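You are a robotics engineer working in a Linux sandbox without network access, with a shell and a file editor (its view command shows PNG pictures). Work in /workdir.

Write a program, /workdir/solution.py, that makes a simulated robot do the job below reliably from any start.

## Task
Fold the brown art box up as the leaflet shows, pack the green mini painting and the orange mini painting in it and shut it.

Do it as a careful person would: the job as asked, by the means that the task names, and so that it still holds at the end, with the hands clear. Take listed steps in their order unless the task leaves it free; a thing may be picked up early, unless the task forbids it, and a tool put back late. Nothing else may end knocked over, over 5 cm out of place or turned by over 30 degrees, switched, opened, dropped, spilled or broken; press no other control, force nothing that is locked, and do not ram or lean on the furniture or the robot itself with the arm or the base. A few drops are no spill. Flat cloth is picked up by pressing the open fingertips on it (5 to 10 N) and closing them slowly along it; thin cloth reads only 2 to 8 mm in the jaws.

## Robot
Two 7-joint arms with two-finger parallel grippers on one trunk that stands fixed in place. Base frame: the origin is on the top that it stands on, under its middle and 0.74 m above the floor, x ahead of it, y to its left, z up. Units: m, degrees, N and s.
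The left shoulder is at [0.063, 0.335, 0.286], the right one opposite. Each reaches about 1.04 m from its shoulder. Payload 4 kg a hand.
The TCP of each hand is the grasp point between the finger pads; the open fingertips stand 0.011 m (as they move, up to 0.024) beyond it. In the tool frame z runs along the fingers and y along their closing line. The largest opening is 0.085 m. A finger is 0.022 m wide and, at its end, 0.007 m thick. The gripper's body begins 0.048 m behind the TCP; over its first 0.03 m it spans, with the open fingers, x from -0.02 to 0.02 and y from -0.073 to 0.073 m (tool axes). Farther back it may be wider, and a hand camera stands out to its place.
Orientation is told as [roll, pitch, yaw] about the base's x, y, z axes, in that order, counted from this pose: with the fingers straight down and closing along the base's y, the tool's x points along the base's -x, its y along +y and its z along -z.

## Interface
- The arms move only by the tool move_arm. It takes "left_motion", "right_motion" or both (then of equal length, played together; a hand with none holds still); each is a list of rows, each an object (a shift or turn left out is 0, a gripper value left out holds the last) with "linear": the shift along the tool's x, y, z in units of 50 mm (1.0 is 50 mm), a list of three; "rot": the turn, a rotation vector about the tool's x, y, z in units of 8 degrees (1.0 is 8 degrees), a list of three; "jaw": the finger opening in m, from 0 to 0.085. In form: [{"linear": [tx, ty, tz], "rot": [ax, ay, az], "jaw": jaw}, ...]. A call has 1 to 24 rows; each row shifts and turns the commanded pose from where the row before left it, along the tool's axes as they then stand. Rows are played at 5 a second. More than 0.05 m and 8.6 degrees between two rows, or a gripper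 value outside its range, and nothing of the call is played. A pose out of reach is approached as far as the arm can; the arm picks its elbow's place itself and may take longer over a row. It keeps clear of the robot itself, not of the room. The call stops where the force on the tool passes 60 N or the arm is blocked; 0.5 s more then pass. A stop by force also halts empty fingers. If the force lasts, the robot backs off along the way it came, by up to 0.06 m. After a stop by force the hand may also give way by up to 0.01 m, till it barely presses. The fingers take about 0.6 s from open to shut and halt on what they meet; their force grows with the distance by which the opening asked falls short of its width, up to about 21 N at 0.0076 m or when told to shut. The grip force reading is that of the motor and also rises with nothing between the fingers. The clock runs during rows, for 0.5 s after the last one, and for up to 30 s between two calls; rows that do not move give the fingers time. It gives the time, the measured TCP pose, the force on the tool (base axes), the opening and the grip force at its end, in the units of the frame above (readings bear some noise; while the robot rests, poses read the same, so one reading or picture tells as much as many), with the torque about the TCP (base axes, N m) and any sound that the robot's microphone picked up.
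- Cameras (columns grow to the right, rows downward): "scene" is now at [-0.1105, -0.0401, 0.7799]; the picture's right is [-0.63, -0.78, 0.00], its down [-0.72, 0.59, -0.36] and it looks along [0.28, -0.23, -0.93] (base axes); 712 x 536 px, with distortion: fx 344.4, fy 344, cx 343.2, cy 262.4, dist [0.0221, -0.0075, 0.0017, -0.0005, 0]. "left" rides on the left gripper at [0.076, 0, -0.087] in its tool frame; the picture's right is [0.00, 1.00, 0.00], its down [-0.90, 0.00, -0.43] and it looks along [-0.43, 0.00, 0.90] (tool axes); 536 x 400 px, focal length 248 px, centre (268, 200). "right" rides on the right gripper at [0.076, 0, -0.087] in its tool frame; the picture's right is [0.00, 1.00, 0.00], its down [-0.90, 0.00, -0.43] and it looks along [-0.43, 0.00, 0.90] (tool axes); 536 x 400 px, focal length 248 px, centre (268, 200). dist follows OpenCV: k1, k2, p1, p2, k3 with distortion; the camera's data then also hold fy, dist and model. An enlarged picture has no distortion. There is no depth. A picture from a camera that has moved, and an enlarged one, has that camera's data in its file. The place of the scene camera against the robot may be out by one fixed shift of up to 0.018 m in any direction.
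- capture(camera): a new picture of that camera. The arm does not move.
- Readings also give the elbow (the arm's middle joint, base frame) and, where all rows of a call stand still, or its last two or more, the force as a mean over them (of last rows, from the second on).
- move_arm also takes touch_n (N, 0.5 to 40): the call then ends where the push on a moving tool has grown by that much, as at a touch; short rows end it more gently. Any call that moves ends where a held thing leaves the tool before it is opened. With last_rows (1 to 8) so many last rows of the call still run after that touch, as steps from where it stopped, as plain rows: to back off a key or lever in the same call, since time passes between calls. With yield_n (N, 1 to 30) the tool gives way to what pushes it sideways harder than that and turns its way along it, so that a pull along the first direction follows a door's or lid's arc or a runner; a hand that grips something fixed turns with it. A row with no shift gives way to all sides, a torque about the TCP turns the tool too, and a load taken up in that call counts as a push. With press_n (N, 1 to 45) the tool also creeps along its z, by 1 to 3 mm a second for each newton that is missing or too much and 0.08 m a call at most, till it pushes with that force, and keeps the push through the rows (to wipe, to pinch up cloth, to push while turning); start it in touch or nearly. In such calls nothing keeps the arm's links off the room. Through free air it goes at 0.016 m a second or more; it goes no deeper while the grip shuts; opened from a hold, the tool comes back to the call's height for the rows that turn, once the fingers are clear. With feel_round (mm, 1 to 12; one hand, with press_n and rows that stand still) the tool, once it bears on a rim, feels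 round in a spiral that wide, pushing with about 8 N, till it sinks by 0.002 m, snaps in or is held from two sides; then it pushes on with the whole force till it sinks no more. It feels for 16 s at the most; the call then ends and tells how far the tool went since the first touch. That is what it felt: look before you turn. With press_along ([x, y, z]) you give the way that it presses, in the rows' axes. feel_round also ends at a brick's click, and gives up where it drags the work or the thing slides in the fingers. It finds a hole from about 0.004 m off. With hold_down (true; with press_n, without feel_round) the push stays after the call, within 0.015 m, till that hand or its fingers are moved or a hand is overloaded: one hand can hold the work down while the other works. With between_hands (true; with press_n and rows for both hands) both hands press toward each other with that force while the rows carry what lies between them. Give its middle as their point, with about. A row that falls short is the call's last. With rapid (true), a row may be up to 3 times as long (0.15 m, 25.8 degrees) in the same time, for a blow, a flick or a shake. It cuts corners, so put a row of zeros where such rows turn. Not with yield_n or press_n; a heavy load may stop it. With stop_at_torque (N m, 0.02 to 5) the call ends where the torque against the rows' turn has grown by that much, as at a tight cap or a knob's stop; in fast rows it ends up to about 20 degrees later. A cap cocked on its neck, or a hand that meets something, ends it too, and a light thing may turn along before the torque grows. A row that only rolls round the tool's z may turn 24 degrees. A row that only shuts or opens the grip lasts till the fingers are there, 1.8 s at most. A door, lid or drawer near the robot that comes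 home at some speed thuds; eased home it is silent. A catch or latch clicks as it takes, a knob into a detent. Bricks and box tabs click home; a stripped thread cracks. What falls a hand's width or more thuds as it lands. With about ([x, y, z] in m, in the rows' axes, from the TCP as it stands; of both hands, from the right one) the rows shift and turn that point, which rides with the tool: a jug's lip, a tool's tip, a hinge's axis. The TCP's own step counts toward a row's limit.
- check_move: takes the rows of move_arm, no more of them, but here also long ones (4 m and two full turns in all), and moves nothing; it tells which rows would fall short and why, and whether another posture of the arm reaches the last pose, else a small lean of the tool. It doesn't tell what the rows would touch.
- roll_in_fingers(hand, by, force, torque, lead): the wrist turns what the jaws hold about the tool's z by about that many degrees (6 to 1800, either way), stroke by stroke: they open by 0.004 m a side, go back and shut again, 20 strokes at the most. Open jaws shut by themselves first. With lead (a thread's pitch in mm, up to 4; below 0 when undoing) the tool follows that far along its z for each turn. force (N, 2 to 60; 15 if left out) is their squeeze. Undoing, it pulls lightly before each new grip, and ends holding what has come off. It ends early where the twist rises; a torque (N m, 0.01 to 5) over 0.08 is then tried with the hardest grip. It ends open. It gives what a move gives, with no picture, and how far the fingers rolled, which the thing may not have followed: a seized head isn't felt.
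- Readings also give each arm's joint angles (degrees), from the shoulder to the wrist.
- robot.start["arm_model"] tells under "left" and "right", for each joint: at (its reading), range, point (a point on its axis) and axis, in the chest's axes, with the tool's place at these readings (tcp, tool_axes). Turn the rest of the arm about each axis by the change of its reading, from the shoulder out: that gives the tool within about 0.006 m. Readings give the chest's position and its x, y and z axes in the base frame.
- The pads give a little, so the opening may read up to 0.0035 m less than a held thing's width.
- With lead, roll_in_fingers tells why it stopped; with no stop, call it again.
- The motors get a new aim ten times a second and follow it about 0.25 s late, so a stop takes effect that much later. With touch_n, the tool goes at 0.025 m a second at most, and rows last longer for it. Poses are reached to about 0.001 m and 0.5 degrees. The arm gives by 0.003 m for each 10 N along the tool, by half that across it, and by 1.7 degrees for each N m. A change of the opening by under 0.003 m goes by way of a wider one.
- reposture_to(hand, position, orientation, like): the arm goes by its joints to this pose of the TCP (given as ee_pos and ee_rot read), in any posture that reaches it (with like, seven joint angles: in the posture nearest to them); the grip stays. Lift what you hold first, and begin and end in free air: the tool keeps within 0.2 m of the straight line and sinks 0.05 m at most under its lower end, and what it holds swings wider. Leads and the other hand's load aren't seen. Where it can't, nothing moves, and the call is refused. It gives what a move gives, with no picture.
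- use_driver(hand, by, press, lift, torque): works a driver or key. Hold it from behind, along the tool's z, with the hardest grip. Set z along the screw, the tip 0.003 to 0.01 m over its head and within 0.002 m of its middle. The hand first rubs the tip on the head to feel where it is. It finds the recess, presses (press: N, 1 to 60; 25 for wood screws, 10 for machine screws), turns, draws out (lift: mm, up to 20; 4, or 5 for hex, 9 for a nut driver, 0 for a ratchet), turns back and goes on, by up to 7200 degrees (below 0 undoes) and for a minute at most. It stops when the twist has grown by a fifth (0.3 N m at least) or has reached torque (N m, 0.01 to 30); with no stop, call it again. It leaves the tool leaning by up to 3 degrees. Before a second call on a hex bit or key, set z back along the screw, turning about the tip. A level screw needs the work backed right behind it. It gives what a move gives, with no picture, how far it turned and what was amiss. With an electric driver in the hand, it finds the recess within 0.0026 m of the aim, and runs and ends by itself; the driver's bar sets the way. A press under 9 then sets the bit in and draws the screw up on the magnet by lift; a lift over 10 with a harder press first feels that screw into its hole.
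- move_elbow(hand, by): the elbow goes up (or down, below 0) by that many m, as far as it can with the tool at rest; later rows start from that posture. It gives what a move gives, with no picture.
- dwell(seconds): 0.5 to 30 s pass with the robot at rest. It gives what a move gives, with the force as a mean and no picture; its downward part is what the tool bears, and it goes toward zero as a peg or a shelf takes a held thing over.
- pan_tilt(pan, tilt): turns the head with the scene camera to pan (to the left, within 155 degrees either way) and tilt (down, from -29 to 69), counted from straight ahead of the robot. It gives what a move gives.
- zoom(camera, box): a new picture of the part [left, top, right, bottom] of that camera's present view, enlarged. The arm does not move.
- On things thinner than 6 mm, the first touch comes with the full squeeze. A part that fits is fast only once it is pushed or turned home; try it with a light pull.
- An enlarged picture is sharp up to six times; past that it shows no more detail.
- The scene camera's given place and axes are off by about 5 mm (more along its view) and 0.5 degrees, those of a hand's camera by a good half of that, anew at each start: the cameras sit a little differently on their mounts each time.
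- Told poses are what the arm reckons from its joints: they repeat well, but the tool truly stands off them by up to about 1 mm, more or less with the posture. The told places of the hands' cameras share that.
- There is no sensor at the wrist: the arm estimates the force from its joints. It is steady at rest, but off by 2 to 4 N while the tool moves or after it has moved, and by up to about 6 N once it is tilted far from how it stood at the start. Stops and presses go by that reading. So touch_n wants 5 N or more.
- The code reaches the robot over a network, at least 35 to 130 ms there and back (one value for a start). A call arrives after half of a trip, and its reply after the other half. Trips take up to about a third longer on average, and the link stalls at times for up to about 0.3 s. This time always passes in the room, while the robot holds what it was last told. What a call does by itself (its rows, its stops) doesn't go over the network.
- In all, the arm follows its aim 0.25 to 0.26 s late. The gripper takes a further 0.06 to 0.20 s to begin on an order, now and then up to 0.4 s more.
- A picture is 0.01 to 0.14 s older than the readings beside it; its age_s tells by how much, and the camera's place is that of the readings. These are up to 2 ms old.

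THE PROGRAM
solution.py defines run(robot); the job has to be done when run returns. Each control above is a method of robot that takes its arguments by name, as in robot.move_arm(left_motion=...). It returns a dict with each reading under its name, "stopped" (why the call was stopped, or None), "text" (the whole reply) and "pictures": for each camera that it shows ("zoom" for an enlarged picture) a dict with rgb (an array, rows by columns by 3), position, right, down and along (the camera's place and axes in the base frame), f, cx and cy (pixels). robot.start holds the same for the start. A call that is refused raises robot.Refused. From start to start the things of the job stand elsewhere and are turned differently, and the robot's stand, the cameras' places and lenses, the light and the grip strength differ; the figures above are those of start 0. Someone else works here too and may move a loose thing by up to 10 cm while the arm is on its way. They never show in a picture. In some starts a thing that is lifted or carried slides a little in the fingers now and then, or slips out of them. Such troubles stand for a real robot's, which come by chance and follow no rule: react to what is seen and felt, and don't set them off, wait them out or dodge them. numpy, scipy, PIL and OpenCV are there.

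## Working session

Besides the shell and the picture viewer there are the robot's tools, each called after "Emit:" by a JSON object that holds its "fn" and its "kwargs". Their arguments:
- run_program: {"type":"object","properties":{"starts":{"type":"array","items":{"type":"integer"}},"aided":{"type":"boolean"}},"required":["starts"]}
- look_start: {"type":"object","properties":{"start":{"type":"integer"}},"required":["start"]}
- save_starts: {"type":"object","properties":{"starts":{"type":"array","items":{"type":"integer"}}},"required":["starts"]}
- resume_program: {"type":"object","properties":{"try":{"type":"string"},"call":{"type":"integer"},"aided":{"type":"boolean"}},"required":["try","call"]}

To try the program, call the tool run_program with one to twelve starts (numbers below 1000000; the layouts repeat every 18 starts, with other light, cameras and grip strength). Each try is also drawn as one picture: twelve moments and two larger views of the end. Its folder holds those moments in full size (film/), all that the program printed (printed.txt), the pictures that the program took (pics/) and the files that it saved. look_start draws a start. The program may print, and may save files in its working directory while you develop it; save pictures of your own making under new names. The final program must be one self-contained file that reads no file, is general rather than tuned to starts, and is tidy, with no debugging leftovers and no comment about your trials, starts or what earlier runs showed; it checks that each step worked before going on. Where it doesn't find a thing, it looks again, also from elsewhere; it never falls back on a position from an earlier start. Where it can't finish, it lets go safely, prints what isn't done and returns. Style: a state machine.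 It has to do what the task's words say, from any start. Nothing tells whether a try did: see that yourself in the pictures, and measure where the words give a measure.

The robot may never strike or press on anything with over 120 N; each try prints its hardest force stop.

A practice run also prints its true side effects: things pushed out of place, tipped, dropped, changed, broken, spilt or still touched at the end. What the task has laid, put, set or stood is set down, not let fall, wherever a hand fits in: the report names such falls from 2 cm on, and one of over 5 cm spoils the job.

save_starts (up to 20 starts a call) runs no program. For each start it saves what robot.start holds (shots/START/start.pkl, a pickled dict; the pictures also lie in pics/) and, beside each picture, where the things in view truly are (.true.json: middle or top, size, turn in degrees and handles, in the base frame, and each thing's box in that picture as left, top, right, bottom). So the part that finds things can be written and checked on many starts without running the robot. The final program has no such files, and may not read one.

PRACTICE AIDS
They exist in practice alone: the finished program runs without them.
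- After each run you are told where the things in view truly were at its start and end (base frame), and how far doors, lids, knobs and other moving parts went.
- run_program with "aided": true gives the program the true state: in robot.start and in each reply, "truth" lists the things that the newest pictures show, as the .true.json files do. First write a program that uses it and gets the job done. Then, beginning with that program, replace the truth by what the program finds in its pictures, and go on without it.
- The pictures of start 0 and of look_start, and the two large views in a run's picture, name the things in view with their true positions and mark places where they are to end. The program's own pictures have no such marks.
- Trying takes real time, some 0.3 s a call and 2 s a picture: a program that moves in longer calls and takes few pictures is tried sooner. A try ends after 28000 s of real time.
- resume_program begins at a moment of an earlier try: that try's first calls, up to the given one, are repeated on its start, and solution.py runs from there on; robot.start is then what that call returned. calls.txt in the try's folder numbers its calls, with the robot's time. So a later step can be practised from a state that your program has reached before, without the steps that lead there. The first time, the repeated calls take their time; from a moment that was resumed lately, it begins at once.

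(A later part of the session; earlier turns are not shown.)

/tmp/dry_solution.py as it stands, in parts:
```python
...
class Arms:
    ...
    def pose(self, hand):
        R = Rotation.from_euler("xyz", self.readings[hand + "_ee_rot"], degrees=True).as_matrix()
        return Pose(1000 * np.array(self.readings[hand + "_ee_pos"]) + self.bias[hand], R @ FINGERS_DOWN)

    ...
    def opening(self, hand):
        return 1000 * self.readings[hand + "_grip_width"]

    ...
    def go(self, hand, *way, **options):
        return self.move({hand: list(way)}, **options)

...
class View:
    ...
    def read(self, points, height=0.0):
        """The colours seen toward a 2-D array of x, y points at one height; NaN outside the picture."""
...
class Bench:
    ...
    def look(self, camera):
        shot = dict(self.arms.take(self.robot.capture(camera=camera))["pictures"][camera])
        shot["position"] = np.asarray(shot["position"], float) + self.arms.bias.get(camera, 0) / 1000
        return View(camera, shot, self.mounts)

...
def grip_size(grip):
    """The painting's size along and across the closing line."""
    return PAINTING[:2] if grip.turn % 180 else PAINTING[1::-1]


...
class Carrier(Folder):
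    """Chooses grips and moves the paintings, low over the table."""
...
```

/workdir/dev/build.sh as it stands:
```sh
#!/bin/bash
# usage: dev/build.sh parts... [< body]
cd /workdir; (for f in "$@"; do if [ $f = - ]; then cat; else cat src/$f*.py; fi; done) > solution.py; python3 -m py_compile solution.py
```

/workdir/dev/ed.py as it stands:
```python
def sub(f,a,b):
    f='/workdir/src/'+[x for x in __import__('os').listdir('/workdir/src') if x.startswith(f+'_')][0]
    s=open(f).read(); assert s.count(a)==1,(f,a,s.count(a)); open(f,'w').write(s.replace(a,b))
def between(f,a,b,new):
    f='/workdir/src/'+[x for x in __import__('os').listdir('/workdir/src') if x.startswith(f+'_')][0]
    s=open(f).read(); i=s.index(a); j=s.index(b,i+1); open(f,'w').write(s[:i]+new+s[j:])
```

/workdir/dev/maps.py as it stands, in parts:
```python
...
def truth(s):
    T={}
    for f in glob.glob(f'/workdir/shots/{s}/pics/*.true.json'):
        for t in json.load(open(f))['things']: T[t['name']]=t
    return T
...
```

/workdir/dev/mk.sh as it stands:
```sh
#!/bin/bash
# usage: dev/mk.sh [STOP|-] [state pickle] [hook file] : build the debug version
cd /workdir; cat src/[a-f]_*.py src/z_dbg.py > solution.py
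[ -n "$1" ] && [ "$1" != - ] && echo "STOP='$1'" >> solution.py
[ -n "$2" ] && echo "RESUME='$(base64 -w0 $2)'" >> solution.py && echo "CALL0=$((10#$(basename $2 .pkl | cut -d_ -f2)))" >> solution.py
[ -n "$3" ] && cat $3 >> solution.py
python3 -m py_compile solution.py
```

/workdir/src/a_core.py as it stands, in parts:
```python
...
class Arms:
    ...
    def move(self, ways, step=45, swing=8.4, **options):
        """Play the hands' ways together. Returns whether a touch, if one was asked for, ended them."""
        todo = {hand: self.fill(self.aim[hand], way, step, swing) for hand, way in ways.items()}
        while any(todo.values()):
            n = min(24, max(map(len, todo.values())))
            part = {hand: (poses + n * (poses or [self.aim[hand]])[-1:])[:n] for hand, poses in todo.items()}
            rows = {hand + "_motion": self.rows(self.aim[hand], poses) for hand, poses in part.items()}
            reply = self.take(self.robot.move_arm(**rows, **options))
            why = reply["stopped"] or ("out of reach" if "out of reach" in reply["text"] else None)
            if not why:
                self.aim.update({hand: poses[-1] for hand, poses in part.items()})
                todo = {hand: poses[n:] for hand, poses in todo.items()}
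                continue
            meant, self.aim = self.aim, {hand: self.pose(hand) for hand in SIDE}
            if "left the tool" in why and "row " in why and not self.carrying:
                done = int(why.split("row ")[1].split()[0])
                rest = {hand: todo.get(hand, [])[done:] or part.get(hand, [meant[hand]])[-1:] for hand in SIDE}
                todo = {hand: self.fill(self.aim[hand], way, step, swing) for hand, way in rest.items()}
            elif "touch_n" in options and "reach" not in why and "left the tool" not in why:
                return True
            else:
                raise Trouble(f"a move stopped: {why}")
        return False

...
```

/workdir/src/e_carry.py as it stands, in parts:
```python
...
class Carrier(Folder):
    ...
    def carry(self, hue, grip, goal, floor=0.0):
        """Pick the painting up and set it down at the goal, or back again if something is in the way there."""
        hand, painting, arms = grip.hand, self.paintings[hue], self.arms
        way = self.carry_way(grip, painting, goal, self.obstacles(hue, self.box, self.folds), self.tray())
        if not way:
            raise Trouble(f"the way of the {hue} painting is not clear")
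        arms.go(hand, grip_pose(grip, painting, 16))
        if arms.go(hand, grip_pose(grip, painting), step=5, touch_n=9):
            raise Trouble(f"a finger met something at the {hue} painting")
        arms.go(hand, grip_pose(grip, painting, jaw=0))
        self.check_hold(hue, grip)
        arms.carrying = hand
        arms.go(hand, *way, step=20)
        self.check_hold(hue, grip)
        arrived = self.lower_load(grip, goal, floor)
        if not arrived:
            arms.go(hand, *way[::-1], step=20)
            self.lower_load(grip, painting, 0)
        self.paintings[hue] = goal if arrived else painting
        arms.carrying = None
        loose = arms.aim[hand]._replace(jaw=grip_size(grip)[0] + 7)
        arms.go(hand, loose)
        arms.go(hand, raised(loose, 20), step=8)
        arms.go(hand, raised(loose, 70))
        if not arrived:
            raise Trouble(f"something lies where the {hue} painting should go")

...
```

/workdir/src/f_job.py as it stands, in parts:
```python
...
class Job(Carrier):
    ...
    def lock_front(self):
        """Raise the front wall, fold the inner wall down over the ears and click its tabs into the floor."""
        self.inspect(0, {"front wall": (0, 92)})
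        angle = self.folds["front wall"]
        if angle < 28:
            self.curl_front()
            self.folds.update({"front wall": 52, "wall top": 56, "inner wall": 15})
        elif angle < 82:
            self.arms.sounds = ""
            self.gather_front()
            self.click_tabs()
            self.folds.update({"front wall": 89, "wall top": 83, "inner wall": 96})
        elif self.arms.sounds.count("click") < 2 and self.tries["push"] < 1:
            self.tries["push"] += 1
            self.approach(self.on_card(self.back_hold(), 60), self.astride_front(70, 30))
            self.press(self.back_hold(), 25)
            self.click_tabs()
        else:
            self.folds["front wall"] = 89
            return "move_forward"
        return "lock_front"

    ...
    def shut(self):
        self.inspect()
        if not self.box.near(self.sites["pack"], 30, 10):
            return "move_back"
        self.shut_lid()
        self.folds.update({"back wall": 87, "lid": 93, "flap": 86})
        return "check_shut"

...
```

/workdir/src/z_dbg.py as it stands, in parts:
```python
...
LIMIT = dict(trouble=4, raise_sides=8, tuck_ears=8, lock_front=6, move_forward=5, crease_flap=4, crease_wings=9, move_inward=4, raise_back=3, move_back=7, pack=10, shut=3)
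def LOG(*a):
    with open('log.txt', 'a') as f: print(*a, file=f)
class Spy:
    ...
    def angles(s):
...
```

```bash
cd /workdir && for r in 053_start25 053_start29 053_start30 053_start31 053_start34 054_start32 054_start36 054_start37 054_start38 054_start54 055_start39 055_start40 055_start44; do echo $r $(grep "carry orange" runs/$r/log.txt | tail -1 | cut -c1-150); done; sed -n '/nudge/,/^shut/p' runs/055_start39/log.txt | cut -c1-120; grep "carry" runs/055_start39/moves.txt | tail -11 | cut -c1-150; ls runs/055_start39/*.pkl | tail -7
```

```text
053_start25 carry orange Grip(hand='left', turn=0, camera=0, lean=0) (223.0, 134.6) mm, 41.0 degrees -> (311.0, -84.5) mm, 0.0 degrees | true bw=41 fw=89 iw=96
053_start29 carry orange Grip(hand='left', turn=0, camera=0, lean=0) (272.1, 170.0) mm, 11.0 degrees -> (310.6, -81.8) mm, -0.2 degrees | true bw=41 fw=89 iw=9
053_start30 carry orange Grip(hand='left', turn=0, camera=0, lean=30) (109.1, 139.9) mm, 4.0 degrees -> (313.8, -86.4) mm, -1.0 degrees | true bw=40 iw=96 rbe=
053_start31 carry orange Grip(hand='left', turn=0, camera=0, lean=0) (281.8, 60.2) mm, 44.0 degrees -> (309.1, -83.5) mm, -0.3 degrees | true bw=41 fw=89 iw=96
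053_start34 carry orange Grip(hand='left', turn=0, camera=0, lean=0) (242.2, 104.5) mm, -68.0 degrees -> (307.3, -82.0) mm, 0.1 degrees | true bw=41 fw=89 iw=9
054_start32 carry orange Grip(hand='right', turn=0, camera=0, lean=0) (271.0, -602.2) mm, -13.0 degrees -> (359.2, -85.8) mm, 0.4 degrees | true rlw=90 rs=89 b
054_start36 carry orange Grip(hand='left', turn=0, camera=0, lean=0) (348.9, 100.9) mm, 10.0 degrees -> (312.1, -81.9) mm, -0.7 degrees | true bw=41 fw=89 iw=9
054_start37 carry orange Grip(hand='left', turn=0, camera=0, lean=0) (276.9, 98.1) mm, -24.0 degrees -> (308.2, -84.8) mm, 0.2 degrees | true bw=40 fw=89 iw=98
054_start38 carry orange Grip(hand='left', turn=0, camera=0, lean=15) (179.9, 123.4) mm, 5.0 degrees -> (309.4, -83.8) mm, 0.0 degrees | true bw=42 iw=96 rbe=9
054_start54 carry orange Grip(hand='left', turn=0, camera=0, lean=0) (351.9, 79.9) mm, 11.0 degrees -> (312.2, -86.3) mm, 0.2 degrees | true bw=41 fw=89 iw=94
055_start39 carry orange Grip(hand='right', turn=0, camera=0, lean=0) (179.0, 131.0) mm, 53.0 degrees -> (311.5, -81.5) mm, -0.1 degrees | true bw=41 iw=95 rbe
055_start40 carry orange Grip(hand='right', turn=0, camera=0, lean=0) (329.0, -520.5) mm, 21.0 degrees -> (310.5, -81.1) mm, -0.4 degrees | true bw=42 fw=89 iw
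055_start44 carry orange Grip(hand='right', turn=0, camera=0, lean=0) (250.5, -612.2) mm, -15.0 degrees -> (360.2, -85.6) mm, -0.0 degrees | true rlw=90 rs=89
   nudge -4 -30
pack call 316 t 622
   saw 314.5,-111.5,-0.1 | true fw=89 iw=95 rfe=90 rlw=89 rs=89 lf=57 lbe=89 lfe=90 llw=92 ls=89 wt=84 box 314,-113,0 t0
   carry orange Grip(hand='right', turn=0, camera=0, lean=0) (179.0, 131.0) mm, 53.0 degrees -> (311.5, -81.5) mm, -0.1 
   stopped stopped in row 11 (right hand): the force on the tool changed by as much as was asked; the pack:1462>carry:16
pack call 333 t 655
   saw 314.9,-108.9,-0.1 | true fw=89 iw=95 rfe=90 rlw=89 rs=89 lf=57 lbe=89 lfe=90 llw=92 ls=89 wt=84 box 314,-110,0 t0
shut call 335 t 658
308 606 pack:1462>carry:1606>carry:1161>_move:1648 | l [396.8 379.7 262. ] F[-0.4 -1.4  0.5] w85.2 | r [ 312.6 -140.5   46. ] F[-0.9  1.2 -1.3] w58.1 
309 607 pack:1462>carry:1606>carry:1162>_move:1648 | l [396.8 379.7 261.9] F[-0.4 -1.5  0.2] w85.2 | r [ 311.8 -140.9   96. ] F[-1.5  1.9 -1. ] w58.1 
325 639 pack:1462>carry:1606>carry:1145>_move:1648 | l [396.8 379.7 262. ] F[-0.2 -2.   0.6] w85.2 | r [179.1 130.8  38.3] F[-0.7  0.8 -0.3] w85.2 || 
326 641 pack:1462>carry:1606>carry:1146>_move:1648 | l [396.8 379.7 262. ] F[ 0.1 -1.8  0.8] w85.2 | r [179.4 130.9  21.7] F[-0.6  1.5 -0.6] w85.2 || 
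327 642 pack:1462>carry:1606>carry:1148>_move:1648 | l [396.8 379.7 262. ] F[-0.1 -1.6  0.6] w85.2 | r [179.3 130.7  22.2] F[-1.   1.5 -1.3] w51.1 || 
328 646 pack:1462>carry:1606>carry:1151>_move:1648 | l [396.8 379.7 262. ] F[-0.3 -0.8  1. ] w85.2 | r [311.4 -81.9  74.3] F[-2.   1.8 -0.2] w51.1 || 
329 648 pack:1462>carry:1606>carry:1153>lower_load:1134>_move:1648 | l [396.8 379.7 262. ] F[-1.1 -0.8  1. ] w85.2 | r [311.5 -81.7  40.8] F[-0.6  0.1
330 651 pack:1462>carry:1606>carry:1153>lower_load:1136>_move:1648 | l [396.8 379.7 262. ] F[-0.8 -0.5  1. ] w85.2 | r [311.1 -82.   24.9] F[-1.   2. 
331 652 pack:1462>carry:1606>carry:1160>_move:1648 | l [396.8 379.7 262. ] F[-0.5 -0.6  1.3] w85.2 | r [311.1 -82.1  25. ] F[-1.6  1.8 -0.8] w58.1 || 
332 654 pack:1462>carry:1606>carry:1161>_move:1648 | l [396.8 379.7 262. ] F[-1.1 -0.8  1.6] w85.2 | r [311.8 -81.6  45.4] F[-1.4  1.6 -1.4] w58.1 || 
333 655 pack:1462>carry:1606>carry:1162>_move:1648 | l [396.8 379.7 262. ] F[-1.4 -1.   1.5] w85.2 | r [311.1 -81.7  95.7] F[-0.4  2.6 -0.4] w58.1 || 
runs/055_start39/state_0309.pkl
runs/055_start39/state_0316.pkl
runs/055_start39/state_0333.pkl
runs/055_start39/state_0335.pkl
runs/055_start39/state_0359.pkl
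runs/055_start39/state_0384.pkl
runs/055_start39/state_0408.pkl
```

```bash
cd /workdir && cat > dev/hook_c.py <<'E'
WATCH={'carry':'right','lower_load':'right'}
LIMIT['pack']=1
_ang = Spy.angles
def _a(s):
    o = ''
    for k in ('brown art box', 'inside', 'green mini painting', 'orange mini painting'):
        t = s.now.get(k)
        if t: o += f" {k[:6]} {np.array(t.get('centre') or t.get('top'))*1000} {t['yaw']}"
    return o
Spy.angles = _a
E
dev/mk.sh - runs/055_start39/state_0316.pkl dev/hook_c.py
```

```text
(no output)
```

Emit:
{"fn": "resume_program", "kwargs": {"try": "055_start39", "call": 316, "aided": true}}

```text
start 39: the program ran to its end; ended at 656 s after 26 calls; force stops 0; side effects: none; picture: runs/062_start39/film.png
truly, at the start (base frame, m): brown art box middle [0.228, -0.137, 0.002], turned 85.0 degrees; green mini painting middle [0.314, -0.329, 0.008], turned -119.0 degrees; brown art box inside top [0.227, -0.137, 0.003], turned 85.0 degrees; orange mini painting middle [0.178, 0.131, 0.008], turned -37.0 degrees; brown art box inner wall middle [0.365, -0.149, 0.002], turned to 0.0 degrees (shut 90.0, open 0.0); brown art box wall top middle [0.341, -0.147, 0.002], turned to -0.0 degrees (shut 90.0, open 0.0); brown art box right front ear middle [0.327, -0.047, 0.002], turned to -0.0 degrees (shut 90.0, open 0.0); brown art box front wall middle [0.316, -0.145, 0.002], turned to -0.0 degrees (shut 90.0, open 0.0); brown art box left front ear middle [0.309, -0.243, 0.002], turned to -0.0 degrees (shut 90.0, open 0.0); brown art box right side middle [0.237, -0.039, 0.002], turned to 0.0 degrees (shut 90.0, open 0.0)
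truly, at the end (base frame, m): brown art box middle [0.314, -0.11, 0.002], turned 90.0 degrees; green mini painting middle [0.311, -0.152, 0.011], turned -88.0 degrees; brown art box inside top [0.313, -0.11, 0.003], turned 90.0 degrees; orange mini painting middle [0.311, -0.078, 0.011], turned -90.0 degrees; brown art box right side middle [0.314, -0.033, 0.023], turned to 88.8 degrees (shut 90.0, open 0.0); brown art box wall top middle [0.378, -0.109, 0.045], turned to 84.0 degrees (shut 90.0, open 0.0); brown art box right back ear middle [0.25, -0.058, 0.023], turned to 89.0 degrees (shut 90.0, open 0.0); brown art box inner wall middle [0.374, -0.11, 0.024], turned to 95.0 degrees (shut 90.0, open 0.0); brown art box front wall middle [0.381, -0.109, 0.023], turned to 89.3 degrees (shut 90.0, open 0.0); brown art box back wall middle [0.231, -0.111, 0.016], turned to 41.4 degrees (shut 90.0, open 0.0); brown art box left back ear middle [0.252, -0.163, 0.023], turned to 92.0 degrees (shut 90.0, open 0.0); brown art box left side middle [0.315, -0.187, 0.023], turned to 89.1 degrees (shut 90.0, open 0.0); brown art box right lid wing middle [0.177, -0.039, 0.085], turned to 91.6 degrees (shut 90.0, open 0.0); brown art box lid middle [0.169, -0.111, 0.071], turned to 0.1 degrees (shut 90.0, open 0.0); brown art box left lid wing middle [0.178, -0.183, 0.085], turned to 89.2 degrees (shut 90.0, open 0.0); brown art box lid flap middle [0.126, -0.111, 0.128], turned to 57.3 degrees (shut 90.0, open 0.0)
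truly, parts that move: brown art box inner wall turns from 90 (shut) to 0 (open) degrees: 0 at the start, 0 to 110 on the way, 95 at the end; brown art box wall top turns from 90 (shut) to 0 (open) degrees: -0 at the start, -0 to 99 on the way, 84 at the end; brown art box right front ear turns from 90 (shut) to 0 (open) degrees: -0 at the start, -37.6 to 156.6 on the way, 89.5 at the end; brown art box front wall turns from 90 (shut) to 0 (open) degrees: -0 at the start, -0 to 90.9 on the way, 89.3 at the end; brown art box left front ear turns from 90 (shut) to 0 (open) degrees: -0 at the start, -50.2 to 149.9 on the way, 89.5 at the end; brown art box right side turns from 90 (shut) to 0 (open) degrees: 0 at the start, 0 to 148.9 on the way, 88.8 at the end; brown art box left side turns from 90 (shut) to 0 (open) degrees: 0 at the start, 0 to 152.1 on the way, 89.1 at the end; brown art box back wall turns from 90 (shut) to 0 (open) degrees: -0 at the start, -0.2 to 90.6 on the way, 41.4 at the end
stopped at None
```

```bash
cd /workdir; cat runs/062_start39/log.txt | cut -c1-260; ls runs/062_start39/pics | grep png
```

```text
pack call 316 t 622
   saw 314.6,-111.7,-0.1 | true  brown  [ 314. -113.    2.] 90.0 inside [ 312. -113.    3.] 90.0 green  [ 311. -152.   11.] -89.0 orange [178. 131.   8.] -37.0
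   carry orange Grip(hand='right', turn=0, camera=0, lean=0) (179.0, 130.9) mm, 53.0 degrees -> (311.7, -81.7) mm, -0.1 degrees | true  brown  [ 314. -113.    2.] 90.0 inside [ 312. -113.    3.] 90.0 green  [ 311. -152.   11.] -89.0 orange [178. 131.   8.] -37
     @ 326 carry:1148 r [-134.9  243.6   38.6] F[-1.5  0.9 -0.2] w85.2  brown  [ 314. -113.    2.] 90.0 inside [ 312. -113.    3.] 90.0 green  [ 311. -152.   11.] -89.0 orange [178. 131.   8.] -37.0
     @ 328 carry:1149 r [-135.5  243.5   23.2] F[-0.6  1.6 -0.5] w85.2  brown  [ 314. -113.    2.] 90.0 inside [ 312. -113.    3.] 90.0 green  [ 311. -152.   11.] -89.0 orange [178. 131.   8.] -37.0
     @ 330 carry:1151 r [-135.1  243.7   23.5] F[-1.4  0.9 -0.8] w50.9  brown  [ 314. -113.    2.] 90.0 inside [ 312. -113.    3.] 90.0 green  [ 311. -152.   11.] -89.0 orange [178. 130.   8.] -37.0
     @ 332 carry:1154 r [-2.5 30.8 73.1] F[-2.9  1.6 -1.3] w50.9  brown  [ 314. -113.    2.] 90.0 inside [ 312. -113.    3.] 90.0 green  [ 311. -152.   11.] -89.0 orange [310. -81.  58.] -90.0
     @ 334 lower_load:1137 r [-2.3 31.  39.4] F[-1.   1.6 -0.1] w50.9  brown  [ 314. -113.    2.] 90.0 inside [ 312. -113.    3.] 90.0 green  [ 311. -152.   11.] -89.0 orange [310. -81.  24.] -90.0
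   stopped stopped in row 10 (right hand): the force on the tool changed by as much as was asked; the pack:1465>carry:1609>carry:1156>lower_load:1139
     @ 336 lower_load:1139 r [-2.  31.2 26.1] F[-1.5  1.5 -0.3] w50.9  brown  [ 314. -113.    1.] 90.0 inside [ 312. -113.    3.] 90.0 green  [ 311. -152.   11.] -89.0 orange [310. -81.  11.] -90.0
     @ 338 carry:1163 r [-1.9 31.3 26. ] F[-1.2  1.  -0.6] w58.1  brown  [ 314. -110.    2.] 90.0 inside [ 313. -110.    3.] 90.0 green  [ 311. -152.   11.] -88.0 orange [311. -78.  11.] -90.0
     @ 340 carry:1164 r [-2.1 31.6 46.2] F[-1.9  0.5 -1. ] w58.1  brown  [ 314. -110.    2.] 90.0 inside [ 313. -110.    3.] 90.0 green  [ 311. -152.   11.] -88.0 orange [311. -78.  11.] -90.0
     @ 342 carry:1165 r [-2.4 30.8 96. ] F[-0.3  1.5 -1.2] w58.1  brown  [ 314. -110.    2.] 90.0 inside [ 313. -110.    3.] 90.0 green  [ 311. -152.   11.] -88.0 orange [311. -78.  11.] -90.0
pack call 342 t 656
end t 656
364_right.png
371_right.png
373_right.png
375_right.png
377_right.png
379_right.png
381_right.png
383_right.png
385_right.png
387_right.png
389_right.png
```

```bash
cd /workdir && cat dev/hook_c.py | sed '1d' > dev/hook_x.py && cat >> dev/hook_x.py <<'E'
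_ll = Carrier.lower_load
def _lower(self, grip, place, floor):
    _ll(self, grip, place, floor); a, h, spy = self.arms, grip.hand, self.robot
    a.carrying = None; base = a.aim[h]
    for name, jaws, one in (('58', [58], 0), ('56', [56], 0), ('55', [55], 0), ('46,51,56 rows', [46, 51, 56], 1), ('49,56 calls', [49, 56], 0), ('44,48,52,56 calls', [44, 48, 52, 56], 0), ('58', [58], 0)):
        self.look(h); by = spy.truth['brown art box']['centre'][1] * 1000
        p = base._replace(p=np.array([base.p[0], by + 35.5, base.p[2] + 1]), jaw=0)
        a.go(h, p); a.go(h, p)
        self.look(h); b0 = spy.truth['brown art box']['centre'][1] * 1000; ws = []
        if one: a.go(h, *[p._replace(jaw=j) for j in jaws])
        else:
            for j in jaws: a.go(h, p._replace(jaw=j)); ws.append(round(a.opening(h), 1))
        self.look(h); b1 = spy.truth['brown art box']['centre'][1] * 1000
        LOG(name, 'box', by, b0, b1, 'extent', round(b1 + 75 - a.pose(h).p[1], 1), 'opening', ws, round(a.opening(h), 1), spy.angles())
        a.go(h, p)
    raise _Stop
Carrier.lower_load = _lower
E
dev/mk.sh - runs/055_start39/state_0316.pkl dev/hook_x.py
```

```text
(no output)
```

Emit:
{"fn": "resume_program", "kwargs": {"try": "055_start39", "call": 316, "aided": true}}

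```text
start 39: the program ran to its end; ended at 687 s after 66 calls; force stops 0; side effects: mini orange is still touched; picture: runs/063_start39/film.png
truly, at the start (base frame, m): brown art box middle [0.228, -0.137, 0.002], turned 85.0 degrees; green mini painting middle [0.314, -0.329, 0.008], turned -119.0 degrees; brown art box inside top [0.227, -0.137, 0.003], turned 85.0 degrees; orange mini painting middle [0.178, 0.131, 0.008], turned -37.0 degrees; brown art box inner wall middle [0.365, -0.149, 0.002], turned to 0.0 degrees (shut 90.0, open 0.0); brown art box wall top middle [0.341, -0.147, 0.002], turned to -0.0 degrees (shut 90.0, open 0.0); brown art box right front ear middle [0.327, -0.047, 0.002], turned to -0.0 degrees (shut 90.0, open 0.0); brown art box front wall middle [0.316, -0.145, 0.002], turned to -0.0 degrees (shut 90.0, open 0.0); brown art box left front ear middle [0.309, -0.243, 0.002], turned to -0.0 degrees (shut 90.0, open 0.0); brown art box right side middle [0.237, -0.039, 0.002], turned to 0.0 degrees (shut 90.0, open 0.0)
truly, at the end (base frame, m): brown art box middle [0.316, -0.076, 0.001], turned 91.0 degrees; green mini painting middle [0.312, -0.124, 0.011], turned -90.0 degrees; brown art box inside top [0.314, -0.076, 0.003], turned 91.0 degrees; orange mini painting middle [0.31, -0.047, 0.011], turned -90.0 degrees; brown art box right side middle [0.314, 0.001, 0.023], turned to 88.7 degrees (shut 90.0, open 0.0); brown art box right back ear middle [0.251, -0.025, 0.023], turned to 89.0 degrees (shut 90.0, open 0.0); brown art box inner wall middle [0.375, -0.075, 0.024], turned to 95.0 degrees (shut 90.0, open 0.0); brown art box wall top middle [0.379, -0.075, 0.045], turned to 84.0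 degrees (shut 90.0, open 0.0); brown art box front wall middle [0.382, -0.075, 0.023], turned to 89.3 degrees (shut 90.0, open 0.0); brown art box back wall middle [0.233, -0.077, 0.016], turned to 40.9 degrees (shut 90.0, open 0.0); brown art box left back ear middle [0.254, -0.13, 0.023], turned to 92.0 degrees (shut 90.0, open 0.0); brown art box left side middle [0.317, -0.153, 0.023], turned to 89.0 degrees (shut 90.0, open 0.0); brown art box lid middle [0.17, -0.078, 0.07], turned to -0.0 degrees (shut 90.0, open 0.0); brown art box right lid wing middle [0.177, -0.007, 0.084], turned to 91.5 degrees (shut 90.0, open 0.0); brown art box left lid wing middle [0.179, -0.15, 0.084], turned to 89.1 degrees (shut 90.0, open 0.0); brown art box lid flap middle [0.126, -0.079, 0.127], turned to 57.2 degrees (shut 90.0, open 0.0)
truly, parts that move: brown art box inner wall turns from 90 (shut) to 0 (open) degrees: 0 at the start, 0 to 95 on the way, 95 at the end; brown art box wall top turns from 90 (shut) to 0 (open) degrees: -0 at the start, -0 to 84 on the way, 84 at the end; brown art box right front ear turns from 90 (shut) to 0 (open) degrees: -0 at the start, -0 to -0 on the way, -0 at the end; brown art box front wall turns from 90 (shut) to 0 (open) degrees: -0 at the start, -0 to 89.3 on the way, 89.3 at the end; brown art box left front ear turns from 90 (shut) to 0 (open) degrees: -0 at the start, -0 to -0 on the way, -0 at the end; brown art box right side turns from 90 (shut) to 0 (open) degrees: 0 at the start, 0 to 88.8 on the way, 88.7 at the end; brown art box right back ear turns from 90 (shut) to 0 (open) degrees: 89 at the start, 89 to 89 on the way, 89 at the end; brown art box back wall turns from 90 (shut) to 0 (open) degrees: 41.4 at the start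, 40.9 to 41.4 on the way, 40.9 at the end
stopped at None
```

```bash
cd /workdir; grep -v "^   " runs/063_start39/log.txt | cut -c1-260
```

```text
pack call 316 t 622
58 box -113.0 -111.0 -107.0 extent 46.0 opening [58.1] 58.1  brown  [ 314. -107.    2.] 90.0 inside [ 313. -107.    3.] 90.0 green  [ 311. -150.   11.] -90.0 orange [311. -75.  11.] -90.0
56 box -107.0 -106.0 -101.0 extent 45.5 opening [55.9] 55.9  brown  [ 315. -101.    2.] 91.0 inside [ 313. -101.    3.] 91.0 green  [ 311. -145.   11.] -90.0 orange [311. -69.  11.] -90.0
55 box -101.0 -101.0 -99.0 extent 42.2 opening [55.2] 55.2  brown  [315. -99.   2.] 91.0 inside [313. -99.   3.] 91.0 green  [ 311. -143.   11.] -90.0 orange [312. -65.  11.] -90.0
46,51,56 rows box -99.0 -98.0 -92.0 extent 46.4 opening [] 56.4  brown  [315. -92.   2.] 91.0 inside [313. -92.   3.] 91.0 green  [ 312. -137.   11.] -90.0 orange [311. -64.  11.] -90.0
49,56 calls box -92.0 -90.0 -89.0 extent 42.6 opening [51.1, 56.9] 56.9  brown  [315. -89.   2.] 91.0 inside [313. -89.   3.] 91.0 green  [ 312. -134.   11.] -90.0 orange [311. -56.  11.] -90.0
44,48,52,56 calls box -89.0 -87.0 -82.0 extent 47.0 opening [50.9, 50.9, 52.3, 56.9] 56.9  brown  [316. -82.   2.] 91.0 inside [314. -83.   3.] 91.0 green  [ 312. -129.   11.] -90.0 orange [310. -54.  11.] -90.0
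58 box -82.0 -80.0 -76.0 extent 45.5 opening [58.1] 58.1  brown  [316. -76.   2.] 91.0 inside [314. -76.   3.] 91.0 green  [ 312. -124.   11.] -90.0 orange [310. -43.  11.] -90.0
end t 687
```

```bash
cd /workdir && python3 - <<'E'
exec(open('/workdir/dev/ed.py').read())
sub('e','jaw=grip_size(grip)[0] + 7)','jaw=grip_size(grip)[0] + 5)')
sub('f','''            self.folds["front wall"] = 89
            return "move_forward"''','''            self.folds.update({"front wall": 89, "left side": 89, "right side": 89})
            return "move_forward"''')
sub('f','''{"back wall": 87, "lid": 93, "flap": 86}''','''{"back wall": 89, "lid": 91, "flap": 89}''')
E
ls runs/060_start106/pics | grep png | tail -22 | tr '\n' ' '; echo; awk 'NR>=285 && NR<=375 {printf "%s:%s ", $1,$4}' runs/060_start106/calls.txt | sed 's/move_arm/m/g'; python3 -c "
from PIL import Image, ImageDraw
import glob
ps=sorted(glob.glob('runs/060_start106/pics/*.png'))[-16:-4]
c=Image.new('RGB',(1608,900))
for i,p in enumerate(ps):
    im=Image.open(p).convert('RGB').resize((402,300)); ImageDraw.Draw(im).text((4,4),p.split('/')[-1],fill='red'); c.paste(im,(i%4*402,i//4*300))
c.save('/tmp/cmp.png')"
```

```text
284_right.png 286_right.png 288_right.png 310_right.png 312_right.png 314_right.png 317_right.png 325_right.png 327_right.png 333_right.png 346_right.png 352_left.png 364_right.png 370_left.png 382_right.png 387_right.png 399_right.png 406_right.png 410_left.png 424_right.png 426_right.png 450_right.png 
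285:m 286:check_move 287:check_move 288:m 289:capture 290:m 291:m 292:m 293:m 294:m 295:m 296:m 297:m 298:m 299:m 300:m 301:capture 302:m 303:m 304:check_move 305:m 306:m 307:capture 308:m 309:m 310:m 311:m 312:m 313:m 314:m 315:m 316:m 317:m 318:capture 319:m 320:check_move 321:m 322:m 323:m 324:capture 325:m 326:m 327:m 328:m 329:m 330:m 331:m 332:m 333:m 334:m 335:capture 336:m 337:m 338:check_move 339:m 340:capture 341:m 342:m 343:m 344:m 345:m 346:m 347:m 348:m 349:m 350:m 351:capture 352:m 353:m 354:m 355:m 356:m 357:m 358:capture 359:m 360:check_move 361:m 362:capture 363:m 364:m 365:m 366:m 367:m 368:m 369:m 370:m 371:m 372:m 373:m 374:m 375:capture 
```

View /tmp/cmp.png

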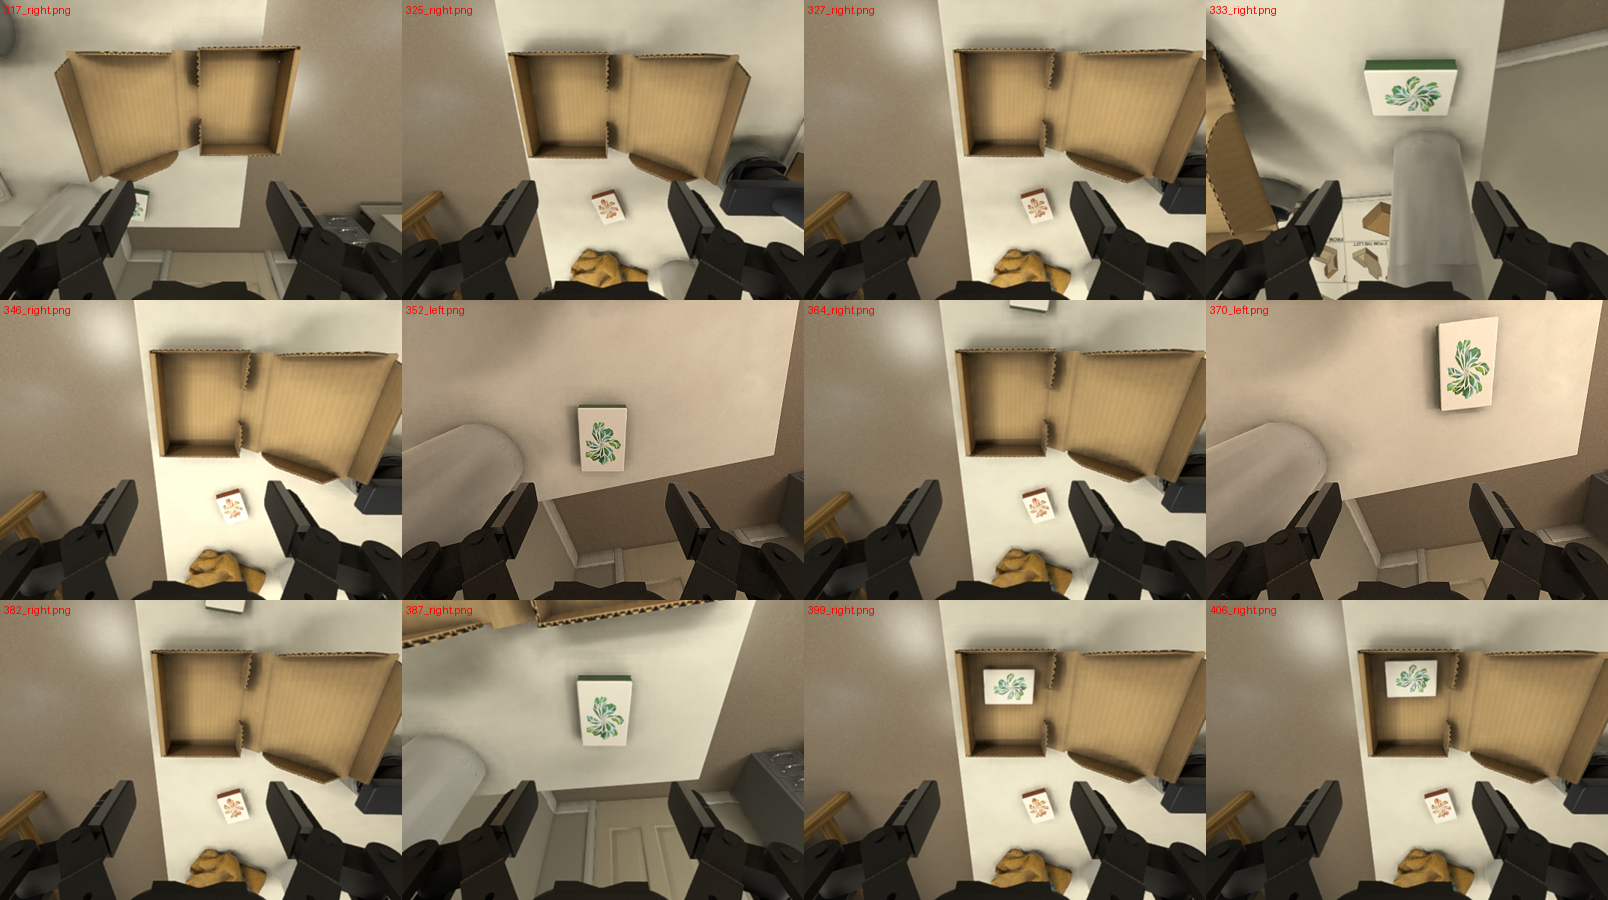

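```bash
cd /workdir && cp -r src src_bak_064 && dev/build.sh a_ b_ c_ d_ e_ f_ ; diff solution.py dev/solution_060.py; cp solution.py dev/solution_064.py
```

```text
1162c1162
<         loose = arms.aim[hand]._replace(jaw=grip_size(grip)[0] + 5)
---
>         loose = arms.aim[hand]._replace(jaw=grip_size(grip)[0] + 7)
1388c1388
<             self.folds.update({"front wall": 89, "left side": 89, "right side": 89})
---
>             self.folds["front wall"] = 89
1473c1473
<         self.folds.update({"back wall": 89, "lid": 91, "flap": 89})
---
>         self.folds.update({"back wall": 87, "lid": 93, "flap": 86})
```

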